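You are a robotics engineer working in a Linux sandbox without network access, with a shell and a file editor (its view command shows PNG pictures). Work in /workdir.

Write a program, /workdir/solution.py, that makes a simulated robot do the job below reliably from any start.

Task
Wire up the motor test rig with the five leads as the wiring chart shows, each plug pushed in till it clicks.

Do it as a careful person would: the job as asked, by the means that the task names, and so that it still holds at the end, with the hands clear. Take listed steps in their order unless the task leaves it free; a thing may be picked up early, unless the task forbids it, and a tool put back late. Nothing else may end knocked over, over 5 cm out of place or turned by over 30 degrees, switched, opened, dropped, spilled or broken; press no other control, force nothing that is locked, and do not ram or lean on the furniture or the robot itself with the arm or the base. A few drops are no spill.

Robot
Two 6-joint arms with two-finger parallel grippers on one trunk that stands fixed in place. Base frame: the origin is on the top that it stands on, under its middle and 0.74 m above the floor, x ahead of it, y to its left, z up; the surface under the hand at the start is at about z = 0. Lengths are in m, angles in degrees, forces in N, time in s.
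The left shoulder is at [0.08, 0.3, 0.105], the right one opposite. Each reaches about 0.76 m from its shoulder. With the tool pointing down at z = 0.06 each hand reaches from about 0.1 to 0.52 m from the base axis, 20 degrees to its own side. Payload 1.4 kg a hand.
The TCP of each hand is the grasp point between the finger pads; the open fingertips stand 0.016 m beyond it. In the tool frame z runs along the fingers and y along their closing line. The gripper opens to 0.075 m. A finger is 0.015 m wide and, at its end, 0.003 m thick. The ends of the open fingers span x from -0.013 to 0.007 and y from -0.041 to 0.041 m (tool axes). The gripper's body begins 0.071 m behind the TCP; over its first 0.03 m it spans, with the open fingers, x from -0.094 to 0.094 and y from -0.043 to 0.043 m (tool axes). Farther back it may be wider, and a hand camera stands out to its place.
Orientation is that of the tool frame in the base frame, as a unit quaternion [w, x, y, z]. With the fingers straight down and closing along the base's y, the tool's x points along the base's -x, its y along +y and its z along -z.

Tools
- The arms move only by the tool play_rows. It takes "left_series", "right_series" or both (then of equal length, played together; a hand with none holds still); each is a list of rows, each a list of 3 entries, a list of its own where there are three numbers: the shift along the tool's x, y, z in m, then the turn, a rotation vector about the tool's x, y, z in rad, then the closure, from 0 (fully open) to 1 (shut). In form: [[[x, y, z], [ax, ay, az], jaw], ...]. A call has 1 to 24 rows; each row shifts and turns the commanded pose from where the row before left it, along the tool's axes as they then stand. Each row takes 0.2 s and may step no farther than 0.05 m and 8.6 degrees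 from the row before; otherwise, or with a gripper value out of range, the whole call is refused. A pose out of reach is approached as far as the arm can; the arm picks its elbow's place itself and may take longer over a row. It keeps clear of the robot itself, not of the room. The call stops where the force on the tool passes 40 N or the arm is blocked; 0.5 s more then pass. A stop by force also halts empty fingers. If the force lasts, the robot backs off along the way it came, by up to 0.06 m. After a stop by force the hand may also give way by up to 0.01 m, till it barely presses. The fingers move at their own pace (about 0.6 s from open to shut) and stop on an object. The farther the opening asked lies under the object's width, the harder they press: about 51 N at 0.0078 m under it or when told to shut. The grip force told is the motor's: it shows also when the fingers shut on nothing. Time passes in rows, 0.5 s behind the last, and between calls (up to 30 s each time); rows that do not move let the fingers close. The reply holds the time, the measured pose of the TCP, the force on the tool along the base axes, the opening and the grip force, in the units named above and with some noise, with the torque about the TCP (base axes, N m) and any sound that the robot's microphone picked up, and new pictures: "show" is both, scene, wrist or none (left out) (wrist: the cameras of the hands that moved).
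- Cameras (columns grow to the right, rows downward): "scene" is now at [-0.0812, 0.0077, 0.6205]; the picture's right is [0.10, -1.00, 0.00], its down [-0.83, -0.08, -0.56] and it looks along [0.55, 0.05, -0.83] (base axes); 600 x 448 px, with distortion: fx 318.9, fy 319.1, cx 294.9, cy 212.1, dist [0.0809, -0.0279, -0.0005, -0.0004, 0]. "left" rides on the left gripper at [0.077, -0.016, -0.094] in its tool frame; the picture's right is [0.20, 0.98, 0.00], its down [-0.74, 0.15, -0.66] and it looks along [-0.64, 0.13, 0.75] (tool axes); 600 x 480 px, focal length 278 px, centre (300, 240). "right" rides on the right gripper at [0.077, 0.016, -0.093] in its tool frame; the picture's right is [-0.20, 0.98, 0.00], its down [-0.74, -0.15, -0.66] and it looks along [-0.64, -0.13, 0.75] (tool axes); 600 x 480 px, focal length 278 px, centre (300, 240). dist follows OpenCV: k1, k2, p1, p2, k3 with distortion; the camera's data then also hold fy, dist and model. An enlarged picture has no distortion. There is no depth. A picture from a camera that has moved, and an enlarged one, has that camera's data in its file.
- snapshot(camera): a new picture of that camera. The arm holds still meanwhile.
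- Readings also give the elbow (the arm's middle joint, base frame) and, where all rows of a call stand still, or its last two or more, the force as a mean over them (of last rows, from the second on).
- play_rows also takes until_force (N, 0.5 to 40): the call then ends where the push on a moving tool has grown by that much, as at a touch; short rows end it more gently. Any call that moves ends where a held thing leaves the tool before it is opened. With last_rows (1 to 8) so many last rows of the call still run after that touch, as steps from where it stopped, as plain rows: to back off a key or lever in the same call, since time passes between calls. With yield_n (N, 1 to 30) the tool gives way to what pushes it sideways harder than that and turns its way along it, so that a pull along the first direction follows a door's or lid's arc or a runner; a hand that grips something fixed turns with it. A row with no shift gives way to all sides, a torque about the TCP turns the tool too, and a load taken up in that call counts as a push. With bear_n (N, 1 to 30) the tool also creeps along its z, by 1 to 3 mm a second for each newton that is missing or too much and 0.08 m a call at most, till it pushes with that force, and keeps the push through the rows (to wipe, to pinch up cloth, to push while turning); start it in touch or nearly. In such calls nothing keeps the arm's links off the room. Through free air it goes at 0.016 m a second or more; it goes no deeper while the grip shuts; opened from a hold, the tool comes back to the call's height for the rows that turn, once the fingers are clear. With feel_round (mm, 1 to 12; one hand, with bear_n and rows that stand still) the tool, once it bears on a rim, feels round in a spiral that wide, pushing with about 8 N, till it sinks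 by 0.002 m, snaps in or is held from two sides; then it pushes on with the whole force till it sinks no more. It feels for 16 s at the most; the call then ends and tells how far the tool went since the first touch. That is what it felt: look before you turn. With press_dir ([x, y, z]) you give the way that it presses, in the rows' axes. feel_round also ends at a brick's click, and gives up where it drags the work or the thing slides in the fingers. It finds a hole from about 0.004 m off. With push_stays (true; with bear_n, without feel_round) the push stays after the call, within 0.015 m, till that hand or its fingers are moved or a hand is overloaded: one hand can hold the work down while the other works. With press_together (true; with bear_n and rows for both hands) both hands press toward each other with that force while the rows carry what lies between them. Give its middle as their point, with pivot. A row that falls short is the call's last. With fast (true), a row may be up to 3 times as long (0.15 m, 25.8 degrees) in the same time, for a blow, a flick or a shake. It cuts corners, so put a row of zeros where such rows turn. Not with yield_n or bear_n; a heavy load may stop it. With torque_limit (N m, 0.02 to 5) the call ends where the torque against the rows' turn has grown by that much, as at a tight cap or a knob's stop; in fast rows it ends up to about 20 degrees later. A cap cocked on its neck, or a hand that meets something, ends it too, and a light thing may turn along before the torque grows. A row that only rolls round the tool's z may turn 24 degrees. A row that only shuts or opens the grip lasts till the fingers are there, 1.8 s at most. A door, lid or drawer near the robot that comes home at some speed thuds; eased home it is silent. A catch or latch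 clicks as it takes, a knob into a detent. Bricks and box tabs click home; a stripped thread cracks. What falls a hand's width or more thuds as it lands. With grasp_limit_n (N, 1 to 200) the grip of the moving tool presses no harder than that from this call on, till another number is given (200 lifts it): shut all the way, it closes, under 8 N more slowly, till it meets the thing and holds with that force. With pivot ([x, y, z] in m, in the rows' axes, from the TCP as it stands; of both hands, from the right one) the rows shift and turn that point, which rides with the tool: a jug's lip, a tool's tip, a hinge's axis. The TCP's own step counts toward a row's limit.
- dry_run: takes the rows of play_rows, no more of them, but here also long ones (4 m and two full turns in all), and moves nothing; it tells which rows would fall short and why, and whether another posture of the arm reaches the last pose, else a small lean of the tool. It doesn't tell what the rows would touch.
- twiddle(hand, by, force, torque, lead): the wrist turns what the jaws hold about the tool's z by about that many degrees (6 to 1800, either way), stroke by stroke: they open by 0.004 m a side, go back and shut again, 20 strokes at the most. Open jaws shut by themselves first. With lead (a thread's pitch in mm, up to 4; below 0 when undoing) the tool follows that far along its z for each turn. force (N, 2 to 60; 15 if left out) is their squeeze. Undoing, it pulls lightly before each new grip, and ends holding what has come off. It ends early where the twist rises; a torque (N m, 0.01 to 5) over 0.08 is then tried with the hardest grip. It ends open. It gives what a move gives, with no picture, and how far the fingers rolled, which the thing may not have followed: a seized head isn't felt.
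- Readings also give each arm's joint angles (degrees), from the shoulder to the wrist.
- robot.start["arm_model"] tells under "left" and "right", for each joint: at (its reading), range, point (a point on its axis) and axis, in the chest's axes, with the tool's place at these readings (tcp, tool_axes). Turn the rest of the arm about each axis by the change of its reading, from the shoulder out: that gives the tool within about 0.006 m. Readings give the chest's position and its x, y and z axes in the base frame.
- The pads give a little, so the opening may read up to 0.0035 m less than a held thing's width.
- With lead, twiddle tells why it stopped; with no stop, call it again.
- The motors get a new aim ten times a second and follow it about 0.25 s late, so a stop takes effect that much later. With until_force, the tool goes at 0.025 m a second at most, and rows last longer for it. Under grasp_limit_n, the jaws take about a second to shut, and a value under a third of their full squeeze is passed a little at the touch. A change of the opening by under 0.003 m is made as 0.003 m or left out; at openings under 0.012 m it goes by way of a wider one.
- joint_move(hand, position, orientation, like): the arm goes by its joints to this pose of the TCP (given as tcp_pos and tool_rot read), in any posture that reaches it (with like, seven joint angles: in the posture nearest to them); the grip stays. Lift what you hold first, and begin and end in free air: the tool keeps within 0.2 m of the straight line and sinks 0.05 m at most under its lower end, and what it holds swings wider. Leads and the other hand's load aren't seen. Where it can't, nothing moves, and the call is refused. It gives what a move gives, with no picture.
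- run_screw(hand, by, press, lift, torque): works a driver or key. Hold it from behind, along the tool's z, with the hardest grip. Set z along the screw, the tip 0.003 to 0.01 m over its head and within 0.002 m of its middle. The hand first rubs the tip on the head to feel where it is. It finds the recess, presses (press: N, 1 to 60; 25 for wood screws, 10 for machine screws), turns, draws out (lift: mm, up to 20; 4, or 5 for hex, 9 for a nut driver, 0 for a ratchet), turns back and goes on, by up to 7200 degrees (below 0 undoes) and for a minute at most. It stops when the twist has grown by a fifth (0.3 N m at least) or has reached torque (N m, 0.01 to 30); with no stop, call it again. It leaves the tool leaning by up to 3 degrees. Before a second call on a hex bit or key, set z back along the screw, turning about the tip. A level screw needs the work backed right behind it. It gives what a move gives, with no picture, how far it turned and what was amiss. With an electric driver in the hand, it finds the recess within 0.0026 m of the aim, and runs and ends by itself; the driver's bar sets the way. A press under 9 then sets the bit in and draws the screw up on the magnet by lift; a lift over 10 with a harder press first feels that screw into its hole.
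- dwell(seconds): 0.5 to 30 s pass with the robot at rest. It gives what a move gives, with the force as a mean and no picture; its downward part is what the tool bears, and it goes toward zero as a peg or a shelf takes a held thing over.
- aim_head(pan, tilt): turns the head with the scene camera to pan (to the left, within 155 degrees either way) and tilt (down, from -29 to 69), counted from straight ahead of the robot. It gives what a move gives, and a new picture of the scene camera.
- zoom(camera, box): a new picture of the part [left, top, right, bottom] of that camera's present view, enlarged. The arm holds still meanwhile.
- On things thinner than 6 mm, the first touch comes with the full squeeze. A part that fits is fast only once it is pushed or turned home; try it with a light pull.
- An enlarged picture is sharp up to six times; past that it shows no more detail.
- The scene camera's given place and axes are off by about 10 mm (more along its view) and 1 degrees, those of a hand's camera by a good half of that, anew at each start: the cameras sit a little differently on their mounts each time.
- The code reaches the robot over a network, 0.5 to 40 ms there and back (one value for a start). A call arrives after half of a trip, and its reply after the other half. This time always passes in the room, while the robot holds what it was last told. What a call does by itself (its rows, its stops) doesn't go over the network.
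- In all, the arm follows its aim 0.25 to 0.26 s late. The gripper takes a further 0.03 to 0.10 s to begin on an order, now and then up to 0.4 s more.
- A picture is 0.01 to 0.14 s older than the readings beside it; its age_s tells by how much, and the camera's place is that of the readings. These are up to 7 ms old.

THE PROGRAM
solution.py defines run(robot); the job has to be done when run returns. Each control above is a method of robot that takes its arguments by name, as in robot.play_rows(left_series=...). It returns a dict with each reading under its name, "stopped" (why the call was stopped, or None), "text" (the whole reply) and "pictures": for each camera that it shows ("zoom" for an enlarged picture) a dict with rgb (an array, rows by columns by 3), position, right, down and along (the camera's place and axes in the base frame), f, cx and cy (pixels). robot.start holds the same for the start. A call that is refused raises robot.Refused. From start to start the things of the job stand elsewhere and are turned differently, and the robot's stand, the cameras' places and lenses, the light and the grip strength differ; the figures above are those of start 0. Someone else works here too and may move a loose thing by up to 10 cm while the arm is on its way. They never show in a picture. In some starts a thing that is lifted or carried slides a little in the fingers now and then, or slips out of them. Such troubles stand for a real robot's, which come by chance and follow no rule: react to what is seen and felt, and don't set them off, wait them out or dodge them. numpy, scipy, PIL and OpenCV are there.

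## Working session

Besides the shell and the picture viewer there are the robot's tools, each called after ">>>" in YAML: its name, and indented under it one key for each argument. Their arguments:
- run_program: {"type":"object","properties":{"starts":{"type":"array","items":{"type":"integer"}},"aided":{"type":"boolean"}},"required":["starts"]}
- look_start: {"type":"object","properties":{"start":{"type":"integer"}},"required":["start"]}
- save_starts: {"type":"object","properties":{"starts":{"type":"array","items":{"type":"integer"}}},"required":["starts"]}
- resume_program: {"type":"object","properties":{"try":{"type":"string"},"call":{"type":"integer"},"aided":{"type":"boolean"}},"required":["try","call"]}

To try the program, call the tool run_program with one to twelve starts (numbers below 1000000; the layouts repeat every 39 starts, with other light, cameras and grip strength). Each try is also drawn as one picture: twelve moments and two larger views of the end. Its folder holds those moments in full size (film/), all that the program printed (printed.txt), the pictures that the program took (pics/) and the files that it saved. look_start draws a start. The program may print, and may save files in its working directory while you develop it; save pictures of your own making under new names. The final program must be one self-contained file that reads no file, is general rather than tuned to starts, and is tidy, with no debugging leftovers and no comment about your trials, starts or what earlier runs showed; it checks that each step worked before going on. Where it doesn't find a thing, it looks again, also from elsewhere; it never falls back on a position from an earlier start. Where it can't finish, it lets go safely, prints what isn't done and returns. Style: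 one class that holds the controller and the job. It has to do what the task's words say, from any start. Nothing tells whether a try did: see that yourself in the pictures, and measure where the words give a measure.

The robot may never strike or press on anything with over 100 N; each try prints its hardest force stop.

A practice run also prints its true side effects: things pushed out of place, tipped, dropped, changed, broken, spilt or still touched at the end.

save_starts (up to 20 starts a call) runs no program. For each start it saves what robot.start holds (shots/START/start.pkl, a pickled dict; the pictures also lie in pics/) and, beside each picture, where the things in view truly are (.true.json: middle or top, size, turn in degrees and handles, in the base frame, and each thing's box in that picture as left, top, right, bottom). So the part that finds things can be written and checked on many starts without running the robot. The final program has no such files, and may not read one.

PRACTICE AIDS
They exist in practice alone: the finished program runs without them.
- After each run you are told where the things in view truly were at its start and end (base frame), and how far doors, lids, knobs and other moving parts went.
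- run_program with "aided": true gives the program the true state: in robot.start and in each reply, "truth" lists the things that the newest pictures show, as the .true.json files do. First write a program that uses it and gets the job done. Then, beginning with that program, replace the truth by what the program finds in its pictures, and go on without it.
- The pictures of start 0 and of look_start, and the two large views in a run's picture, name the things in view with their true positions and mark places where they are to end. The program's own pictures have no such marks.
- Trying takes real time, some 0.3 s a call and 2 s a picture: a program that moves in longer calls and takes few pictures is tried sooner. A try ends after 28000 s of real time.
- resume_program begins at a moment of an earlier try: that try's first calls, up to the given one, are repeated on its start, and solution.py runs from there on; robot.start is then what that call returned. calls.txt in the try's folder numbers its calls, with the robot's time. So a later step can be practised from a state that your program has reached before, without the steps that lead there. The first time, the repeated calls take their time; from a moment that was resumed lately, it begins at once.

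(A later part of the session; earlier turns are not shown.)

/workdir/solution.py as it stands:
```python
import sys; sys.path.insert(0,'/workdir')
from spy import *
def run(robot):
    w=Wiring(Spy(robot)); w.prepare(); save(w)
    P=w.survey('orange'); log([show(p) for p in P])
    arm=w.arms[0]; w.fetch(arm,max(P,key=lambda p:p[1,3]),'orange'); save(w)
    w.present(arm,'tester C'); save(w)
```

View /workdir/tmp/m.png

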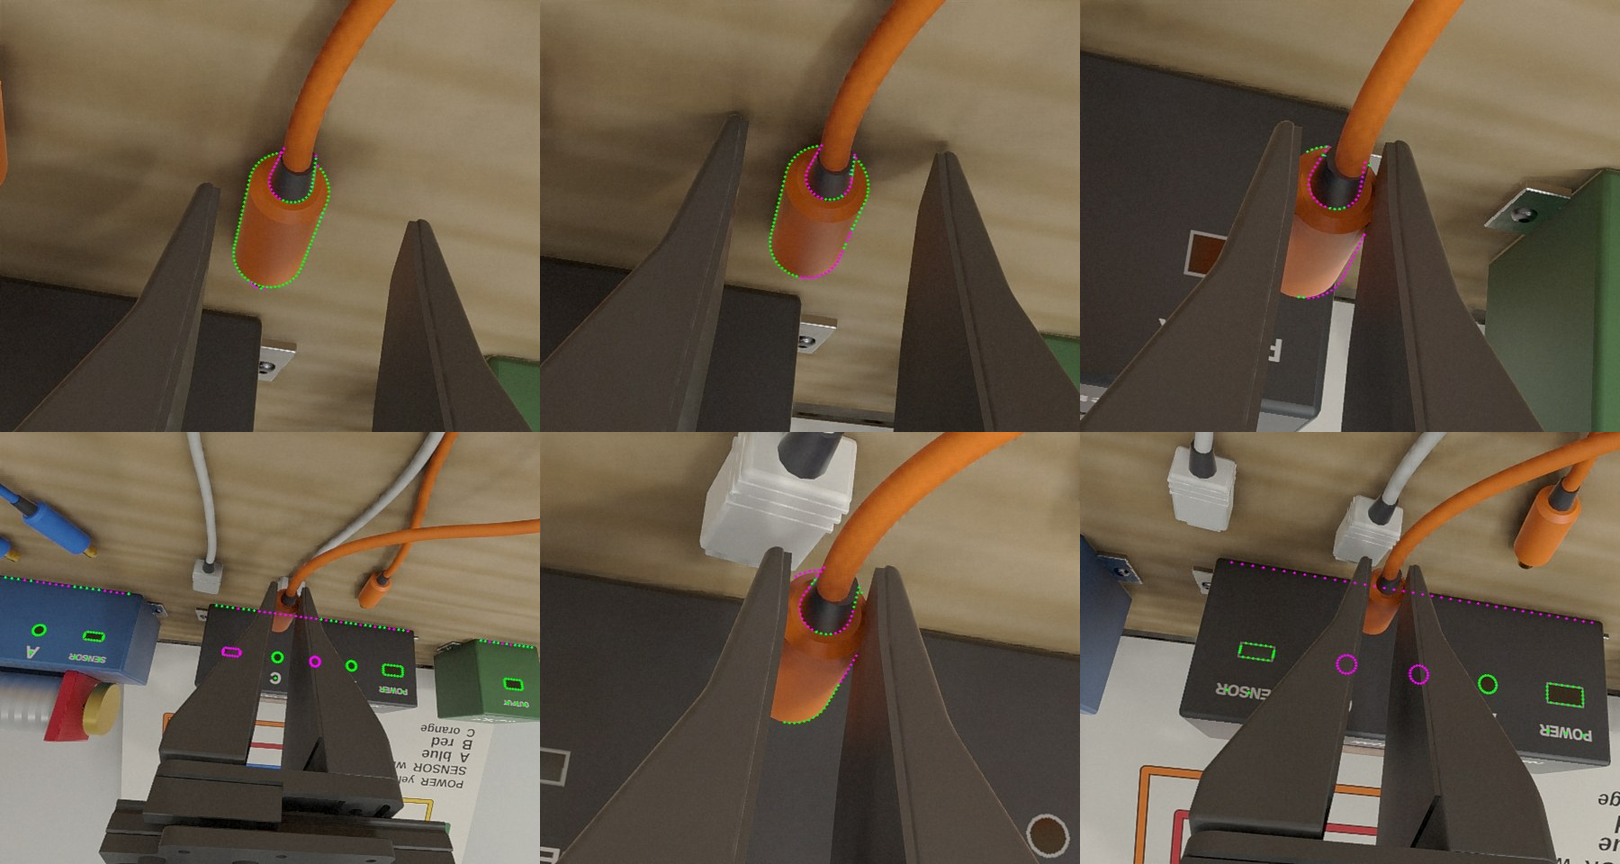

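```bash
cd /workdir && wc -l part1.py part2.py spy.py solution.py && cat part1.py
```

```text
  629 part1.py
  220 part2.py
   58 spy.py
    7 solution.py
  914 total
"""Wires the motor test rig: finds each plug, takes it by its rear and pushes it straight into its socket."""
import itertools
from types import SimpleNamespace as Record

import cv2
import numpy as np
from scipy.spatial.transform import Rotation

MM = 0.001
DEG = np.pi / 180
AHEAD, LEFT, UP = np.eye(3)

# Rig frame: origin on the bench under the tester's socket B, x into the boxes, y to the left, z up.
# Each socket has its y, and the colour of the lead that the wiring chart gives it.
SOCKETS = {
    "supply OUTPUT": (164.2 * MM, "yellow"),
    "tester POWER": (61 * MM, "yellow"),
    "tester A": (28 * MM, "blue"),
    "tester B": (0 * MM, "red"),
    "tester C": (-28 * MM, "orange"),
    "tester SENSOR": (-61 * MM, "white"),
    "motor SENSOR": (-152.9 * MM, "white"),
    "motor A": (-186.8 * MM, "blue"),
    "motor B": (-214.7 * MM, "red"),
    "motor C": (-242.7 * MM, "orange"),
}
SOCKET_Z, LABEL_Z = 34.5 * MM, 49.8 * MM
BOXES = np.array([[(0, 135, 0), (62, 194, 62)], [(0, -82, 0), (62, 82, 62)], [(0, -260, 0), (62, -130, 58)]]) * MM
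MOTOR = np.array([[(10, -171, 58), (52, -162, 104)], [(13, -245, 58), (50, -143, 100)]]) * MM
FOOT, RIM_WIDTH, TEXEL = 0.6 * MM, 0.7 * MM, 0.25 * MM

# Plug frame: origin at the shoulder that meets the socket's face, x towards the nose, y across the wide side.
# Body and nose are (length, width, height); rim is the half size of the bright line round the plug's socket.
ROUND = Record(body=np.array([26.7, 12, 12]) * MM, nose=np.array([9.3, 5.2, 5.2]) * MM, rim=(3.55 * MM, 3.55 * MM))
POWER = Record(body=np.array([24.2, 18, 10.9]) * MM, nose=np.array([7.3, 13.4, 6.3]) * MM, rim=(7.8 * MM, 3.9 * MM))
SENSOR = Record(body=np.array([24.4, 15, 9.7]) * MM, nose=np.array([7.3, 9.9, 3.4]) * MM, rim=(5.95 * MM, 2.65 * MM))
PLUGS = {"yellow": POWER, "white": SENSOR, "blue": ROUND, "red": ROUND, "orange": ROUND}
# Colours as log(R/G) and log(B/G) beyond those of the bench.
TINTS = {"yellow": (0.06, -1.25), "white": (-0.16, 0.27), "blue": (-0.82, 0.9), "red": (1.06, 0.28),
         "orange": (0.57, -0.6), "brass": (0.12, -0.75)}

# A finger is a fin whose front edge slopes forward, so a plug is held by its rear, with the hand leaning back.
HEEL = np.array([7, 0, 16]) * MM
TILT, OVERHANG = 30 * DEG, 24 * MM
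FULL_OPENING = 75 * MM

# The six joints among the seven readings, their stiffness (N m / rad) and the lag that their friction causes.
JOINTS = [0, 1, 3, 4, 5, 6]
STIFFNESS = np.array([80.0, 80, 80, 15, 15, 15])
LAG = np.array([0.35, 1.15, 0.9, 0.8, 0.7, 0.65]) * DEG


class Setback(Exception):
    """A step did not work out; the job goes on from a fresh look."""


# Geometry

def pose(rot=np.eye(3), pos=(0, 0, 0)):
    out = np.eye(4)
    out[:3, :3], out[:3, 3] = rot, pos
    return out


def shift(pos):
    return pose(pos=pos)


def inverse(t):
    return pose(t[:3, :3].T, -t[:3, :3].T @ t[:3, 3])


def apply(t, points):
    return np.asarray(points, float) @ t[:3, :3].T + t[:3, 3]


def turn(vector):
    return Rotation.from_rotvec(vector).as_matrix()


def turn_of(rot):
    return Rotation.from_matrix(rot).as_rotvec()


def unit(v):
    return v / np.maximum(np.linalg.norm(v, axis=-1, keepdims=True), 1e-12)


def ramp(x, low, high):
    return np.clip((x - low) / (high - low), 0, 1)


def nudged(start, pivot, delta):
    """A pose shifted and turned about a pivot, all given in its own axes."""
    rot = turn(delta[3:])
    return start @ pose(rot, pivot + delta[:3] - rot @ pivot)


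def twist(start, end):
    return np.concatenate([end[:3, 3] - start[:3, 3], turn_of(end[:3, :3] @ start[:3, :3].T)])


def heading(t):
    return np.arctan2(t[1, 0], t[0, 0])


def levelled(t):
    return pose(turn(heading(t) * UP), t[:3, 3])


def hand_pose(pos, yaw=0.0, tilt=0.0):
    """Fingers down, then swung forward by tilt, in a hand that faces along yaw."""
    return pose(turn(yaw * UP) @ turn(-tilt * LEFT) @ np.diag([-1.0, 1, -1]), pos)


def grip_pose(colour, tilt=TILT, overhang=OVERHANG):
    """Where the tool has to be, in a plug's frame, to hold it."""
    return hand_pose((-overhang, 0, -PLUGS[colour].body[2] / 2), 0, tilt) @ shift(-HEEL)


def seat_of(socket):
    return shift((0, SOCKETS[socket][0], SOCKET_Z))


def plug_for(socket):
    return PLUGS[SOCKETS[socket][1]]


# Arm kinematics

def make_chain(start, hand):
    model = start["arm_model"][hand]
    chest = pose(np.array(start["chest axes"]).T, start["chest position"])
    tool = pose(Rotation.from_matrix(np.array(model["tool_axes"]).T).as_matrix(), model["tcp"])
    return Record(at=np.array(model["at"])[JOINTS] * DEG, limits=np.array(model["range"])[JOINTS] * DEG,
                  axes=unit(np.array(model["axis"])[JOINTS] @ chest[:3, :3].T),
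                  points=apply(chest, np.array(model["point"])[JOINTS]), tool=chest @ tool)


def forward(chain, joints):
    """The tool's pose and Jacobian at these joint angles."""
    link, axes, points = np.eye(4), [], []
    for axis, point, rot in zip(chain.axes, chain.points, turn(chain.axes * (joints - chain.at)[:, None])):
        axes.append(link[:3, :3] @ axis)
        points.append(apply(link, point))
        link = link @ pose(rot, point - rot @ point)
    tool = link @ chain.tool
    return tool, np.vstack([np.cross(axes, tool[:3, 3] - np.array(points)).T, np.transpose(axes)])


def joints_for(chain, tool, joints):
    """Joint angles near the given ones that reach a pose, and by how much they miss it."""
    for _ in range(30):
        now, jacobian = forward(chain, joints)
        miss = twist(now, tool)
        if abs(miss).max() < 1e-6:
            break
        step = np.linalg.solve(jacobian.T @ jacobian + 1e-6 * np.eye(6), jacobian.T @ miss)
        joints = joints + step * min(1, 0.4 / abs(step).max())
    return joints, np.linalg.norm(miss)


def slack(chain, tool):
    """How far (rad) the joints stay from their limits, and the elbow from being straight, at a pose."""
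    joints, miss = joints_for(chain, tool, chain.at)
    room = np.minimum(joints - chain.limits[:, 0], chain.limits[:, 1] - joints)
    return min(room.min(), joints[2] - 20 * DEG) if miss < 1e-4 else -1.0


# Pictures

def colour_features(rgb):
    level = np.log(np.maximum(rgb, 0) + 6)
    return np.stack([level[..., 0] - level[..., 1], level[..., 2] - level[..., 1], level.max(-1)], -1)


def bench_colour(rgb, usual=(0.16, -0.29, 4.95)):
    """Colour features of the wooden bench in a picture: the reference for light and colour cast."""
    features = colour_features(cv2.blur(rgb, (5, 5))[::3, ::3]).reshape(-1, 3)
    wood = np.array(usual)
    for a, b in ((0.13, 0.16), (0.06, 0.1)):
        near = (abs(features[:, 0] - wood[0]) < a) & (abs(features[:, 1] - wood[1]) < b) & (features[:, 2] > 4.0)
        if near.sum() > 300:
            wood = np.append(np.median(features[near, :2], 0), np.percentile(features[near, 2], 65))
    return wood


def likeness(rgb, wood, look):
    """How much (0 to 1) colours look like a lead's colour, like brass, like black rubber or like a finger."""
    features = colour_features(rgb) - wood
    chroma, level = features[..., :2], features[..., 2]
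    off_grey = np.linalg.norm(chroma - TINTS["white"], axis=-1)
    if look == "white":
        return ramp(off_grey, 0.24, 0.1) * ramp(level, -0.6, -0.35)
    if look == "rubber":
        return ramp(off_grey, 0.36, 0.2) * ramp(level, -0.45, -0.75)
    if look == "finger":
        return ramp(off_grey, 0.32, 0.18) * ramp(level, -0.1, -0.4)
    own = np.array(TINTS[look])
    along = chroma @ own / (own @ own)
    angle = abs(np.arctan2(chroma @ [-own[1], own[0]], chroma @ own))
    return ramp(along, 0.3, 0.65) * ramp(angle, 0.5, 0.3) * ramp(level, -1.5, -1.1)


def make_view(picture, correction=np.eye(4)):
    axes = Rotation.from_matrix(np.array([picture["right"], picture["down"], picture["along"]]).T).as_matrix()
    rgb = picture["rgb"].astype(np.float32)
    camera = pose(axes, picture["position"]) @ correction
    return Record(rgb=rgb, soft=cv2.GaussianBlur(rgb, (0, 0), 0.7), pale=rgb.min(2), wood=bench_colour(rgb),
                  f=picture["f"], centre=np.array([picture["cx"], picture["cy"]]) - 0.5,
                  camera=camera, to_camera=inverse(camera))


def project(view, points):
    return points[..., :2] / np.maximum(points[..., 2:], 0.01) * view.f + view.centre


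def pixels(view, frame, points):
    """Where points, given in a frame, show in a view."""
    return project(view, apply(view.to_camera @ frame, points))


def in_picture(view, uv, margin=0.0):
    height, width = view.rgb.shape[:2]
    return (uv >= margin).all(-1) & (uv <= np.array([width, height]) - 1 - margin).all(-1)


def sample(image, uv):
    uv = np.clip(uv, -2000, 4000).astype(np.float32)
    return cv2.remap(image, uv[..., 0], uv[..., 1], cv2.INTER_LINEAR, borderMode=cv2.BORDER_REPLICATE)


def best_peak(response, offsets):
    """Place (between samples) and height of each row's highest response."""
    rows = np.arange(len(response))
    k = np.clip(response.argmax(1), 1, response.shape[1] - 2)
    a, b, c = response[rows, k - 1], response[rows, k], response[rows, k + 1]
    between = np.clip(0.5 * (a - c) / np.minimum(a - 2 * b + c, -1e-6), -1, 1)
    return offsets[k] + between * (offsets[1] - offsets[0]), np.where((b >= a) & (b >= c), b, 0.0)


def point_marks(view, points, found, weight, owner):
    """Marks that tie model points to pixels in both directions."""
    return Record(view=view, points=np.repeat(points, 2, 0), normals=np.tile(np.eye(2), (len(points), 1)),
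                  found=np.repeat(found, 2, 0), weight=np.repeat(weight, 2), owner=np.repeat(owner, 2))


def solve_pose(marks, start, pivot, sigma, delta, tolerance):
    """Robust least squares for a small change of a pose, held back by a prior."""
    for _ in range(4):
        normal = np.diag(1 / sigma ** 2)
        rhs = -delta / sigma ** 2
        now = nudged(start, pivot, delta)
        for m in marks:
            seen = m.view.to_camera @ now
            cam = apply(seen, m.points)
            m.miss = ((m.found - project(m.view, cam)) * m.normals).sum(1)
            depth = cam[:, 2:]
            grad = np.hstack([m.normals, -(m.normals * cam[:, :2] / depth).sum(1, keepdims=True)])
            grad = grad * m.view.f / depth @ seen[:3, :3]
            jacobian = np.hstack([grad @ turn(delta[3:]).T, np.cross(m.points - pivot, grad)])
            weight = m.weight / (1 + (m.miss / tolerance) ** 2) ** 2
            normal += jacobian.T @ (jacobian * weight[:, None])
            rhs += jacobian.T @ (weight * m.miss)
        delta = delta + np.linalg.solve(normal, rhs)
    return delta


# Finding the rig

def on_face(y, z):
    y, z = np.broadcast_arrays(y, z)
    return np.stack([0 * y, y, z], -1)


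def face_patch(view, rig, y, z, half, step=TEXEL):
    """The boxes' front plane round (y, z) as seen square-on, and whether each texel is in the picture."""
    ys, zs = (np.arange(-round(h / step), round(h / step) + 1) * step for h in half)
    uv = pixels(view, rig, on_face(y + ys, z + zs[:, None]))
    return sample(view.pale, uv), in_picture(view, uv, 2)


def learn_labels(views, rig):
    """Cuts the lettering over each socket out of the views; a word is kept whole and in three parts."""
    labels = []
    for socket, (y, _) in SOCKETS.items():
        view = min(views, key=lambda v: np.linalg.norm(pixels(v, rig, on_face(y, LABEL_Z)) - (300, 224)))
        if plug_for(socket) is ROUND:
            cuts = [(y, (5.5 * MM, 5.5 * MM), True, True)]
        else:
            cuts = [(y, (13.5 * MM, 4.5 * MM), True, False)]
            cuts += [(y + k * 7.5 * MM, (4.5 * MM, 4 * MM), False, True) for k in (-1, 0, 1)]
        for at, half, coarse, fine in cuts:
            patch = cv2.GaussianBlur(face_patch(view, rig, at, LABEL_Z, half)[0], (0, 0), 0.8)
            labels.append(Record(socket=socket, y=at, half=np.array(half), patch=patch, coarse=coarse, fine=fine))
    return labels


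def match_label(view, rig, label, search):
    """How well a label matches at each offset within the search range."""
    patch, inside = face_patch(view, rig, label.y, LABEL_Z, label.half + search)
    if not inside.any():
        return None
    patch = cv2.GaussianBlur(patch, (0, 0), 1.5)
    size = label.patch.shape[::-1]
    spread = cv2.blur(patch ** 2, size) - cv2.blur(patch, size) ** 2
    valid = (cv2.blur(inside.astype(np.float32), size) > 0.99) & (spread > 25)
    a, b = size[1] // 2, size[0] // 2
    return cv2.matchTemplate(patch, label.patch, cv2.TM_CCOEFF_NORMED) * valid[a:-a, b:-b]


def peaks_of(score, least, size=21):
    rows, columns = np.nonzero((score > least) & (score == cv2.dilate(score, np.ones((size, size)))))
    return sorted(zip(score[rows, columns], rows, columns), reverse=True)


def landmark_candidates(view, rig, labels, rims, reach):
    """Spots on the front plane that look like a rim or a label: (model place, seen place, score), as y + iz."""
    found = []
    for label in labels:
        score = match_label(view, rig, label, reach) if label.coarse else None
        for value, row, column in peaks_of(score, 0.55)[:3] if score is not None else ():
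            at = complex(label.y, LABEL_Z)
            found.append((at, at + complex(column - len(score) // 2, row - len(score) // 2) * TEXEL, value))
    step, middle = 0.4 * MM, complex(-0.035, SOCKET_Z)
    flat, inside = face_patch(view, rig, middle.real, middle.imag, (0.225 + reach, reach + 6 * MM), step)
    flat = cv2.GaussianBlur(flat, (0, 0), 0.7)
    valid = inside & (cv2.blur(flat ** 2, (21, 15)) - cv2.blur(flat, (21, 15)) ** 2 > 9)
    for plug in (ROUND, POWER, SENSOR):
        a, b = plug.rim
        best = np.zeros_like(flat)
        for sy, sz in ((1, 1), (0.9, 0.86), (1.1, 1.14)):
            ny, nz = int((a + 3 * MM) / step), int((b + 2.6 * MM) / step)
            ty, tz = np.meshgrid(np.arange(-ny, ny + 1) * step / sy, np.arange(-nz, nz + 1) * step / sz)
            away = np.hypot(ty, tz) - a if plug is ROUND else np.maximum(abs(ty) - a, abs(tz) - b)
            template = np.exp(-0.5 * (away / (0.55 * MM)) ** 2) - 0.15 * (away < 0)
            score = cv2.matchTemplate(flat, template.astype(np.float32), cv2.TM_CCOEFF_NORMED)
            best = np.maximum(best, np.pad(score, ((nz, nz), (ny, ny))))
        for value, row, column in peaks_of(best * valid, 0.5)[:10]:
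            seen = middle + complex(column - flat.shape[1] // 2, row - flat.shape[0] // 2) * step
            places = [complex(SOCKETS[s][0], SOCKET_Z) for s in rims if plug_for(s) is plug]
            found += [(at, seen, value) for at in places if abs(at - seen) < 1.4 * reach]
    return found


def match_landmarks(view, rig, labels, rims, reach):
    """The largest set of landmark candidates that fit the rig's layout together, as marks."""
    found = landmark_candidates(view, rig, labels, rims, reach)
    if len(found) < 2:
< truncated lines 356-360 >
...span = model[j] - model[i]
        if not 0 < abs(span) < 0.16:
            continue
        gain = (seen[j] - seen[i]) / span
        if not 0.8 < abs(gain) < 1.25 or abs(np.angle(gain)) > 10 * DEG:
            continue
        far = np.minimum(abs(model - model[i]), abs(model - model[j]))
        off = abs(seen[i] + gain * (model - model[i]) - seen) / (2 * MM + 0.06 * far)
        hit = off < 1
        total = ((score - 0.3) * (1 - 0.3 * off ** 2))[hit].sum() - 0.15 * (abs(seen[i] - model[i]) / reach) ** 2
        if total > best:
            best, chosen = total, hit
    if chosen is None:
        return None
    points, spots = (on_face(c[chosen].real, c[chosen].imag) for c in (model, seen))
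    return point_marks(view, points, pixels(view, rig, spots), np.ones(len(points)), np.zeros(len(points)))


def label_marks(view, rig, labels, search):
    """Measures the labels near where they are expected."""
    rows = []
    for label in labels:
        score = match_label(view, rig, label, search + 2 * TEXEL) if label.fine else None
        if score is None or score.max() < 0.7:
            continue
        row, column = np.unravel_index(score.argmax(), score.shape)
        offsets = (np.arange(len(score)) - len(score) // 2) * TEXEL
        (dy, dz), heights = best_peak(np.array([score[row], score[:, column]]), offsets)
        if heights.all():
            found = pixels(view, rig, on_face(label.y + dy, LABEL_Z + dz))
            rows.append((on_face(label.y, LABEL_Z), found, 2 + 14 * ramp(score.max(), 0.75, 0.92), label.socket))
    return point_marks(view, *(np.array(column) for column in zip(*rows))) if rows else None


def rim_outline(plug):
    """Points along a socket's bright rim in the (y, z) plane, and the tangents there."""
    a, b = plug.rim
    if plug is ROUND:
        angle = np.arange(20) * np.pi / 10
        ring = np.stack([np.cos(angle), np.sin(angle)], 1)
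        return a * ring, ring[:, ::-1] * [-1, 1]
    long = [(y, side * b) for side in (-1, 1) for y in np.linspace(-a + 1.5 * MM, a - 1.5 * MM, 6)]
    short = [(side * a, z) for side in (-1, 1) for z in np.linspace(-b + 1.5 * MM, b - 1.5 * MM, 4)]
    return np.array(long + short), np.array([(1.0, 0.0)] * len(long) + [(0.0, 1.0)] * len(short))


def edge_marks(view, rig, rims, search):
    """Measures the open sockets' rims and the boxes' lower edges near where they are expected."""
    points, tangents, owner = [], [], []
    for socket in rims:
        outline, tangent = rim_outline(plug_for(socket))
        points.append(on_face(*(outline + [SOCKETS[socket][0], SOCKET_Z]).T))
        tangents.append(on_face(*tangent.T))
        owner += [socket] * len(outline)
    for low, high in BOXES[:, :, 1]:
        ys = np.arange(low + 5 * MM, high - 5 * MM, 4 * MM)
        points.append(on_face(ys, FOOT) + FOOT * AHEAD)
        tangents.append(np.tile(LEFT, (len(ys), 1)))
        owner += ["foot"] * len(ys)
    points, tangents, owner = np.vstack(points), np.vstack(tangents), np.array(owner)
    cam = apply(view.to_camera @ rig, points)
    uv = project(view, cam)
    keep = in_picture(view, uv, 5) & (cam[:, 2] > 0.04)
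    if keep.sum() < 8:
        return None
    points, tangents, owner, cam, uv = (a[keep] for a in (points, tangents, owner, cam, uv))
    normals = unit(pixels(view, rig, points + MM * tangents) - uv)[:, ::-1] * [-1, 1]
    below = pixels(view, rig, points - MM * UP) - uv
    normals *= np.where((normals * below).sum(1) < 0, -1, 1)[:, None]
    scale = view.f / np.median(cam[:, 2])
    width = max(1.5, 0.9 * RIM_WIDTH * scale)
    offsets = np.linspace(-1, 1, 25) * max(search * scale, 1.5)
    line = uv[:, None] + offsets[:, None] * normals[:, None]
    pale = cv2.GaussianBlur(view.pale, (0, 0), 0.4 * width)
    red = cv2.GaussianBlur(np.log(view.rgb[..., 0] + 20), (0, 0), 0.8)
    middle, before, after = (sample(pale, line + k * width * normals[:, None]) for k in (0, -1, 1))
    ridge = np.where(middle > np.maximum(before, after), (middle - 0.5 * (before + after)) / (middle + 15), 0)
    step = sample(red, line + normals[:, None]) - sample(red, line - normals[:, None])
    foot = owner == "foot"
    offset, strength = best_peak(np.where(foot[:, None], step, ridge), offsets)
    good = strength > np.where(foot, 0.12, 0.08)
    for socket in rims:
        good[owner == socket] &= good[owner == socket].sum() >= 11
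    return Record(view=view, points=points, normals=normals, found=uv + offset[:, None] * normals,
                  weight=good * np.where(foot, 0.5, 3.0), owner=owner)


def fit_rig(views, start, labels, rims, pivot, sigma, reach=0.0):
    """The rig's pose, with the rims and labels that confirm it. With reach it is first sought that far round."""
    delta = np.zeros(6)
    if reach:
        marks = [m for m in (match_landmarks(view, start, labels, rims, reach) for view in views) if m]
        for tolerance in (300, 10, 3):
            delta = solve_pose(marks, start, pivot, sigma, delta, tolerance)
    for search, tolerance in ((3 * MM, 6), (1.5 * MM, 2), (1.2 * MM, 1), (0.8 * MM, 0.8)):
        rig = nudged(start, pivot, delta)
        edges = [m for m in (edge_marks(view, rig, rims, search) for view in views) if m]
        words = [m for m in (label_marks(view, rig, labels, search) for view in views) if m]
        delta = solve_pose(edges + words, start, pivot, sigma, delta, tolerance)
    good_rims = {s for m in edges for s in rims if ((m.owner == s) & (m.weight > 0) & (abs(m.miss) < 0.9)).sum() >= 13}
    good_labels = {str(s) for m in words for s in m.owner[::2][abs(m.miss).reshape(-1, 2).max(1) < 1.2]}
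    return Record(pose=nudged(start, pivot, delta), rims=good_rims, labels=good_labels, edges=edges, words=words)


# Finding plugs

def lathe(*rings):
    angle = np.arange(32) * np.pi / 16
    return np.vstack([np.stack([x + 0 * angle, r * np.cos(angle), r * np.sin(angle)], 1) for x, r in rings])


def block(back, front, width, height, radius=0.0):
    signs = np.array(list(itertools.product((-1, 1), repeat=3)))
    ways = unit(np.array(list(itertools.product((0, 1), repeat=3))[1:], float))
    corner = np.array([front - back, width, height]) / 2 - radius + radius * ways
    return (signs[:, None] * corner).reshape(-1, 3) + [(front + back) / 2, 0, 0]


def plug_parts(colour):
    """Convex parts of a plug, from the cord to the nose, each with the look of its surface."""
    (length, width, height), nose = PLUGS[colour].body, PLUGS[colour].nose
    end = -length - 8.6 * MM
    parts = [(lathe((end - 12 * MM, 2.6 * MM), (end, 2.1 * MM)), "cord"),
             (lathe((end, 2.3 * MM), (-length, 3.2 * MM)), "rubber")]
    if PLUGS[colour] is ROUND:
        radius, chamfer = width / 2, 1.8 * MM
        return parts + [(lathe((-length, radius - chamfer), (chamfer - length, radius), (0, radius)), colour),
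                        (lathe((0, nose[1] / 2), (nose[0], nose[1] / 2)), "brass")]
    ribs = [block(x - 0.4 * MM, x + 0.4 * MM, width + 0.3 * MM, height + 0.3 * MM)
            for x in np.array([2.45, 5.5, 8.55]) * MM - length]
    return parts + [(p, colour) for p in (block(-length, 0, width, height, 1.2 * MM), *ribs, block(0, *nose))]


def hull_of(view, frame, vertices):
    uv = pixels(view, frame, vertices)
    order = cv2.convexHull(uv.astype(np.float32), returnPoints=False)[:, 0]
    order = order[np.linalg.norm(np.roll(uv[order], -1, 0) - uv[order], axis=1) > 1e-3]
    edges = np.roll(uv[order], -1, 0) - uv[order]
    normals = unit(edges[:, ::-1] * [1, -1])
    normals *= np.sign(((uv[order] - uv.mean(0)) * normals).sum())
    return Record(vertices=vertices[order], uv=uv[order], normals=normals, lengths=np.linalg.norm(edges, axis=1))


def outside(hull, uv):
    """Distance in pixels by which points lie outside a convex outline (below 0: inside)."""
    return (uv @ hull.normals.T - (hull.uv * hull.normals).sum(1)).max(-1)


def behind_fingers(view, points):
    """Which points (base frame) the fingers hide from the hand's camera, or all but hide."""
    eye, points = (apply(inverse(view.tool), p) for p in (view.camera[:3, 3], points))
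    hidden = np.zeros(len(points), bool)
    for x in (HEEL[0], 0.0):
        at = eye + (points - eye) * np.minimum((x + 0.5 * MM - eye[0]) / (points[:, :1] - eye[0]), 1)
        beside = abs(at[:, 1]) - view.opening / 2
        thick = 4 * MM + 0.25 * (HEEL[2] - at[:, 2])
        hidden |= (at[:, 0] < HEEL[0] + MM) & (at[:, 2] < HEEL[2] + MM) & (beside > -0.8 * MM) & (beside < thick)
    return hidden


def plug_marks(view, plug, colour, search):
    """Measures a plug's visible outline near where it is expected."""
    parts = plug_parts(colour)
    hulls = [hull_of(view, plug, vertices) for vertices, _ in parts]
    from_behind = (inverse(plug) @ view.camera)[0, 3] < -14 * MM
    scale = view.f / max((view.to_camera @ plug)[2, 3], 0.03)
    spacing, gap = max(1.5, 0.7 * MM * scale), max(1.5, 0.35 * MM * scale)
    offsets = np.linspace(-1, 1, 25) * max(search * scale, 1.5)
    out = []
    for i, (hull, (_, look)) in enumerate(zip(hulls, parts)):
        if look == "cord":
            continue
        run = np.concatenate([[0], np.cumsum(hull.lengths)])
        at = np.arange(0.5 * spacing, run[-1], spacing)
        k = np.searchsorted(run, at, side="right") - 1
        share = ((at - run[k]) / hull.lengths[k])[:, None]
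        points = hull.vertices[k] * (1 - share) + np.roll(hull.vertices, -1, 0)[k] * share
        uv, normals = pixels(view, plug, points), hull.normals[k]
        keep = in_picture(view, uv, 4)
        for j, (other, (_, other_look)) in enumerate(zip(hulls, parts)):
            if j != i and (other_look == look or (j < i) == from_behind):
                keep &= outside(other, uv + 0.5 * gap * normals) > (0 if other_look == look else 0.6 * gap)
        if hasattr(view, "tool"):
            keep &= ~behind_fingers(view, apply(plug, points))
        if not keep.any():
            continue
        points, uv, normals = points[keep], uv[keep], normals[keep]
        line = uv[:, None] + offsets[:, None] * normals[:, None]
        aside = normals[:, None]
        change = np.linalg.norm(sample(view.soft, line + aside) - sample(view.soft, line - aside), axis=-1)
        inner, outer = (likeness(sample(view.soft, line + k * gap * aside), view.wood, look) for k in (-1, 1))
        gate = ramp(inner - outer, 0.1, 0.5)
        offset, strength = best_peak(change * gate * (1 - 0.3 * (offsets / offsets[-1]) ** 2), offsets)
        weight = (strength > 8) * (0.5 if look == "brass" else 1.0)
        out.append((points, normals, uv + offset[:, None] * normals, weight))
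    if not out:
        return None
    points, normals, found, weight = (np.concatenate(column) for column in zip(*out))
    return Record(view=view, points=points, normals=normals, found=found, weight=weight, scale=scale)


def fit_plug(view, start, colour, sigma, searches):
    """Refines a plug's pose, and tells what share of its outline is confirmed."""
    pivot, delta = -14 * MM * AHEAD, np.zeros(6)
    sigma = np.array(sigma) * [MM, MM, MM, 1e-4 if PLUGS[colour] is ROUND else DEG, DEG, DEG]
    for search in np.array(searches) * MM:
        marks = plug_marks(view, nudged(start, pivot, delta), colour, search)
        if marks is None or len(marks.points) < 20:
            return Record(pose=start, agree=0.0, marks=None)
        delta = solve_pose([marks], start, pivot, sigma, delta, max(0.8, 0.4 * search * marks.scale))
    fits = (marks.weight > 0) & (abs(marks.miss) < max(1.0, 0.25 * MM * marks.scale))
    return Record(pose=nudged(start, pivot, delta), agree=fits.mean(), marks=marks)


def plug_probes(colour):
    """Points that show a lying plug's own colour, its dark boot, and the free bench around it."""
    (length, width, _), nose = PLUGS[colour].body, PLUGS[colour].nose
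    xs = np.linspace(-length + 2.5 * MM, -1.5 * MM, 6)
    own = [(x, y * (width / 2 - 1.8 * MM)) for x in xs for y in (-1, 0, 1)]
    boot = [(-length - k * MM, 0) for k in (1.7, 3.8, 6)]
    around = [(x, y * (width / 2 + 4.5 * MM)) for x in xs for y in (-1, 1)]
    around += [(nose[0] + 7 * MM, y * 4 * MM) for y in (-1, 0, 1)]
    return (np.array(points) + [length / 2, 0] for points in (own, boot, around))


def spot_plugs(view, bench, colour, centre, half):
    """Plugs of one colour that lie within a window of the bench's frame: (score, pose), best first."""
    length, _, height = PLUGS[colour].body
    xs, ys = (np.arange(c - h, c + h, MM) for c, h in zip(centre, half))
    x, y = np.meshgrid(xs, ys)
    cam = apply(view.to_camera @ bench, np.stack([x, y, 0 * x + height / 2], -1))
    uv = project(view, cam)
    seen = in_picture(view, uv) & (cam[..., 2] > 0.03)
    flat = sample(view.soft, uv)
    own, dark = (cv2.GaussianBlur((likeness(flat, view.wood, look) * seen).astype(np.float32), (0, 0), 0.6)
                 for look in (colour, "rubber"))
    rows, columns = np.nonzero(cv2.blur(own, (9, 9))[::2, ::2] > 0.6)
    if not len(rows):
        return []
    places = np.stack([columns, rows], 1)[:: len(rows) // 6000 + 1] * 2.0
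    yaws = np.arange(36) * 10 * DEG
    scores = np.zeros((len(yaws), len(places)))
    for k, yaw in enumerate(yaws):
        body, boot, around = (places[:, None] + p @ turn(yaw * UP)[:2, :2].T / MM for p in plug_probes(colour))
        scores[k] = (sample(own, body).mean(1) - sample(own, around).mean(1)
                     + 0.5 * (sample(dark, boot) - sample(own, boot)).mean(1))
    found = []
    while len(found) < 5 and scores.max() > 0.45:
        k, i = np.unravel_index(scores.argmax(), scores.shape)
        middle = np.array([xs[0], ys[0], height / 2]) + np.append(places[i], 0) * MM
        rot = turn(yaws[k] * UP)
        found.append((scores[k, i], bench @ pose(rot, middle + rot[:, 0] * length / 2)))
        offset = (places - places[i]) * MM @ rot[:2, :2]
        scores[:, (abs(offset[:, 0]) < 0.8 * length) & (abs(offset[:, 1]) < 9 * MM)] = 0
    return found


def find_fingertips(views):
    """Pixels of the two fingers' ends, from views that share the hand's camera but not the background."""
    view, tips = views[0], []
    mask = np.min([likeness(v.soft, v.wood, "finger") for v in views], 0) > 0.5
    _, regions = cv2.connectedComponents(cv2.morphologyEx(mask.astype(np.uint8), cv2.MORPH_OPEN, np.ones((3, 3))))
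    for side in (-1, 1):
        heel = HEEL + side * (view.opening / 2 + 1.5 * MM) * LEFT
        tip, root = pixels(view, view.tool, [heel, heel + np.array([-4, side * 3, -35]) * MM])
        way = unit(tip - root)
        near = np.argwhere(regions > 0)[:, ::-1]
        near = near[(abs((near - tip) @ [way[1], -way[0]]) < 0.1 * view.f) & (abs((near - tip) @ way) < 0.14 * view.f)]
        if len(near) < 300:
            return None
        owners = regions[near[:, 1], near[:, 0]]
        near = near[owners == np.bincount(owners).argmax()]
        height = near @ way
        tips.append(near[height > height.max() - 3].mean(0) + way)
    return np.array(tips)
```

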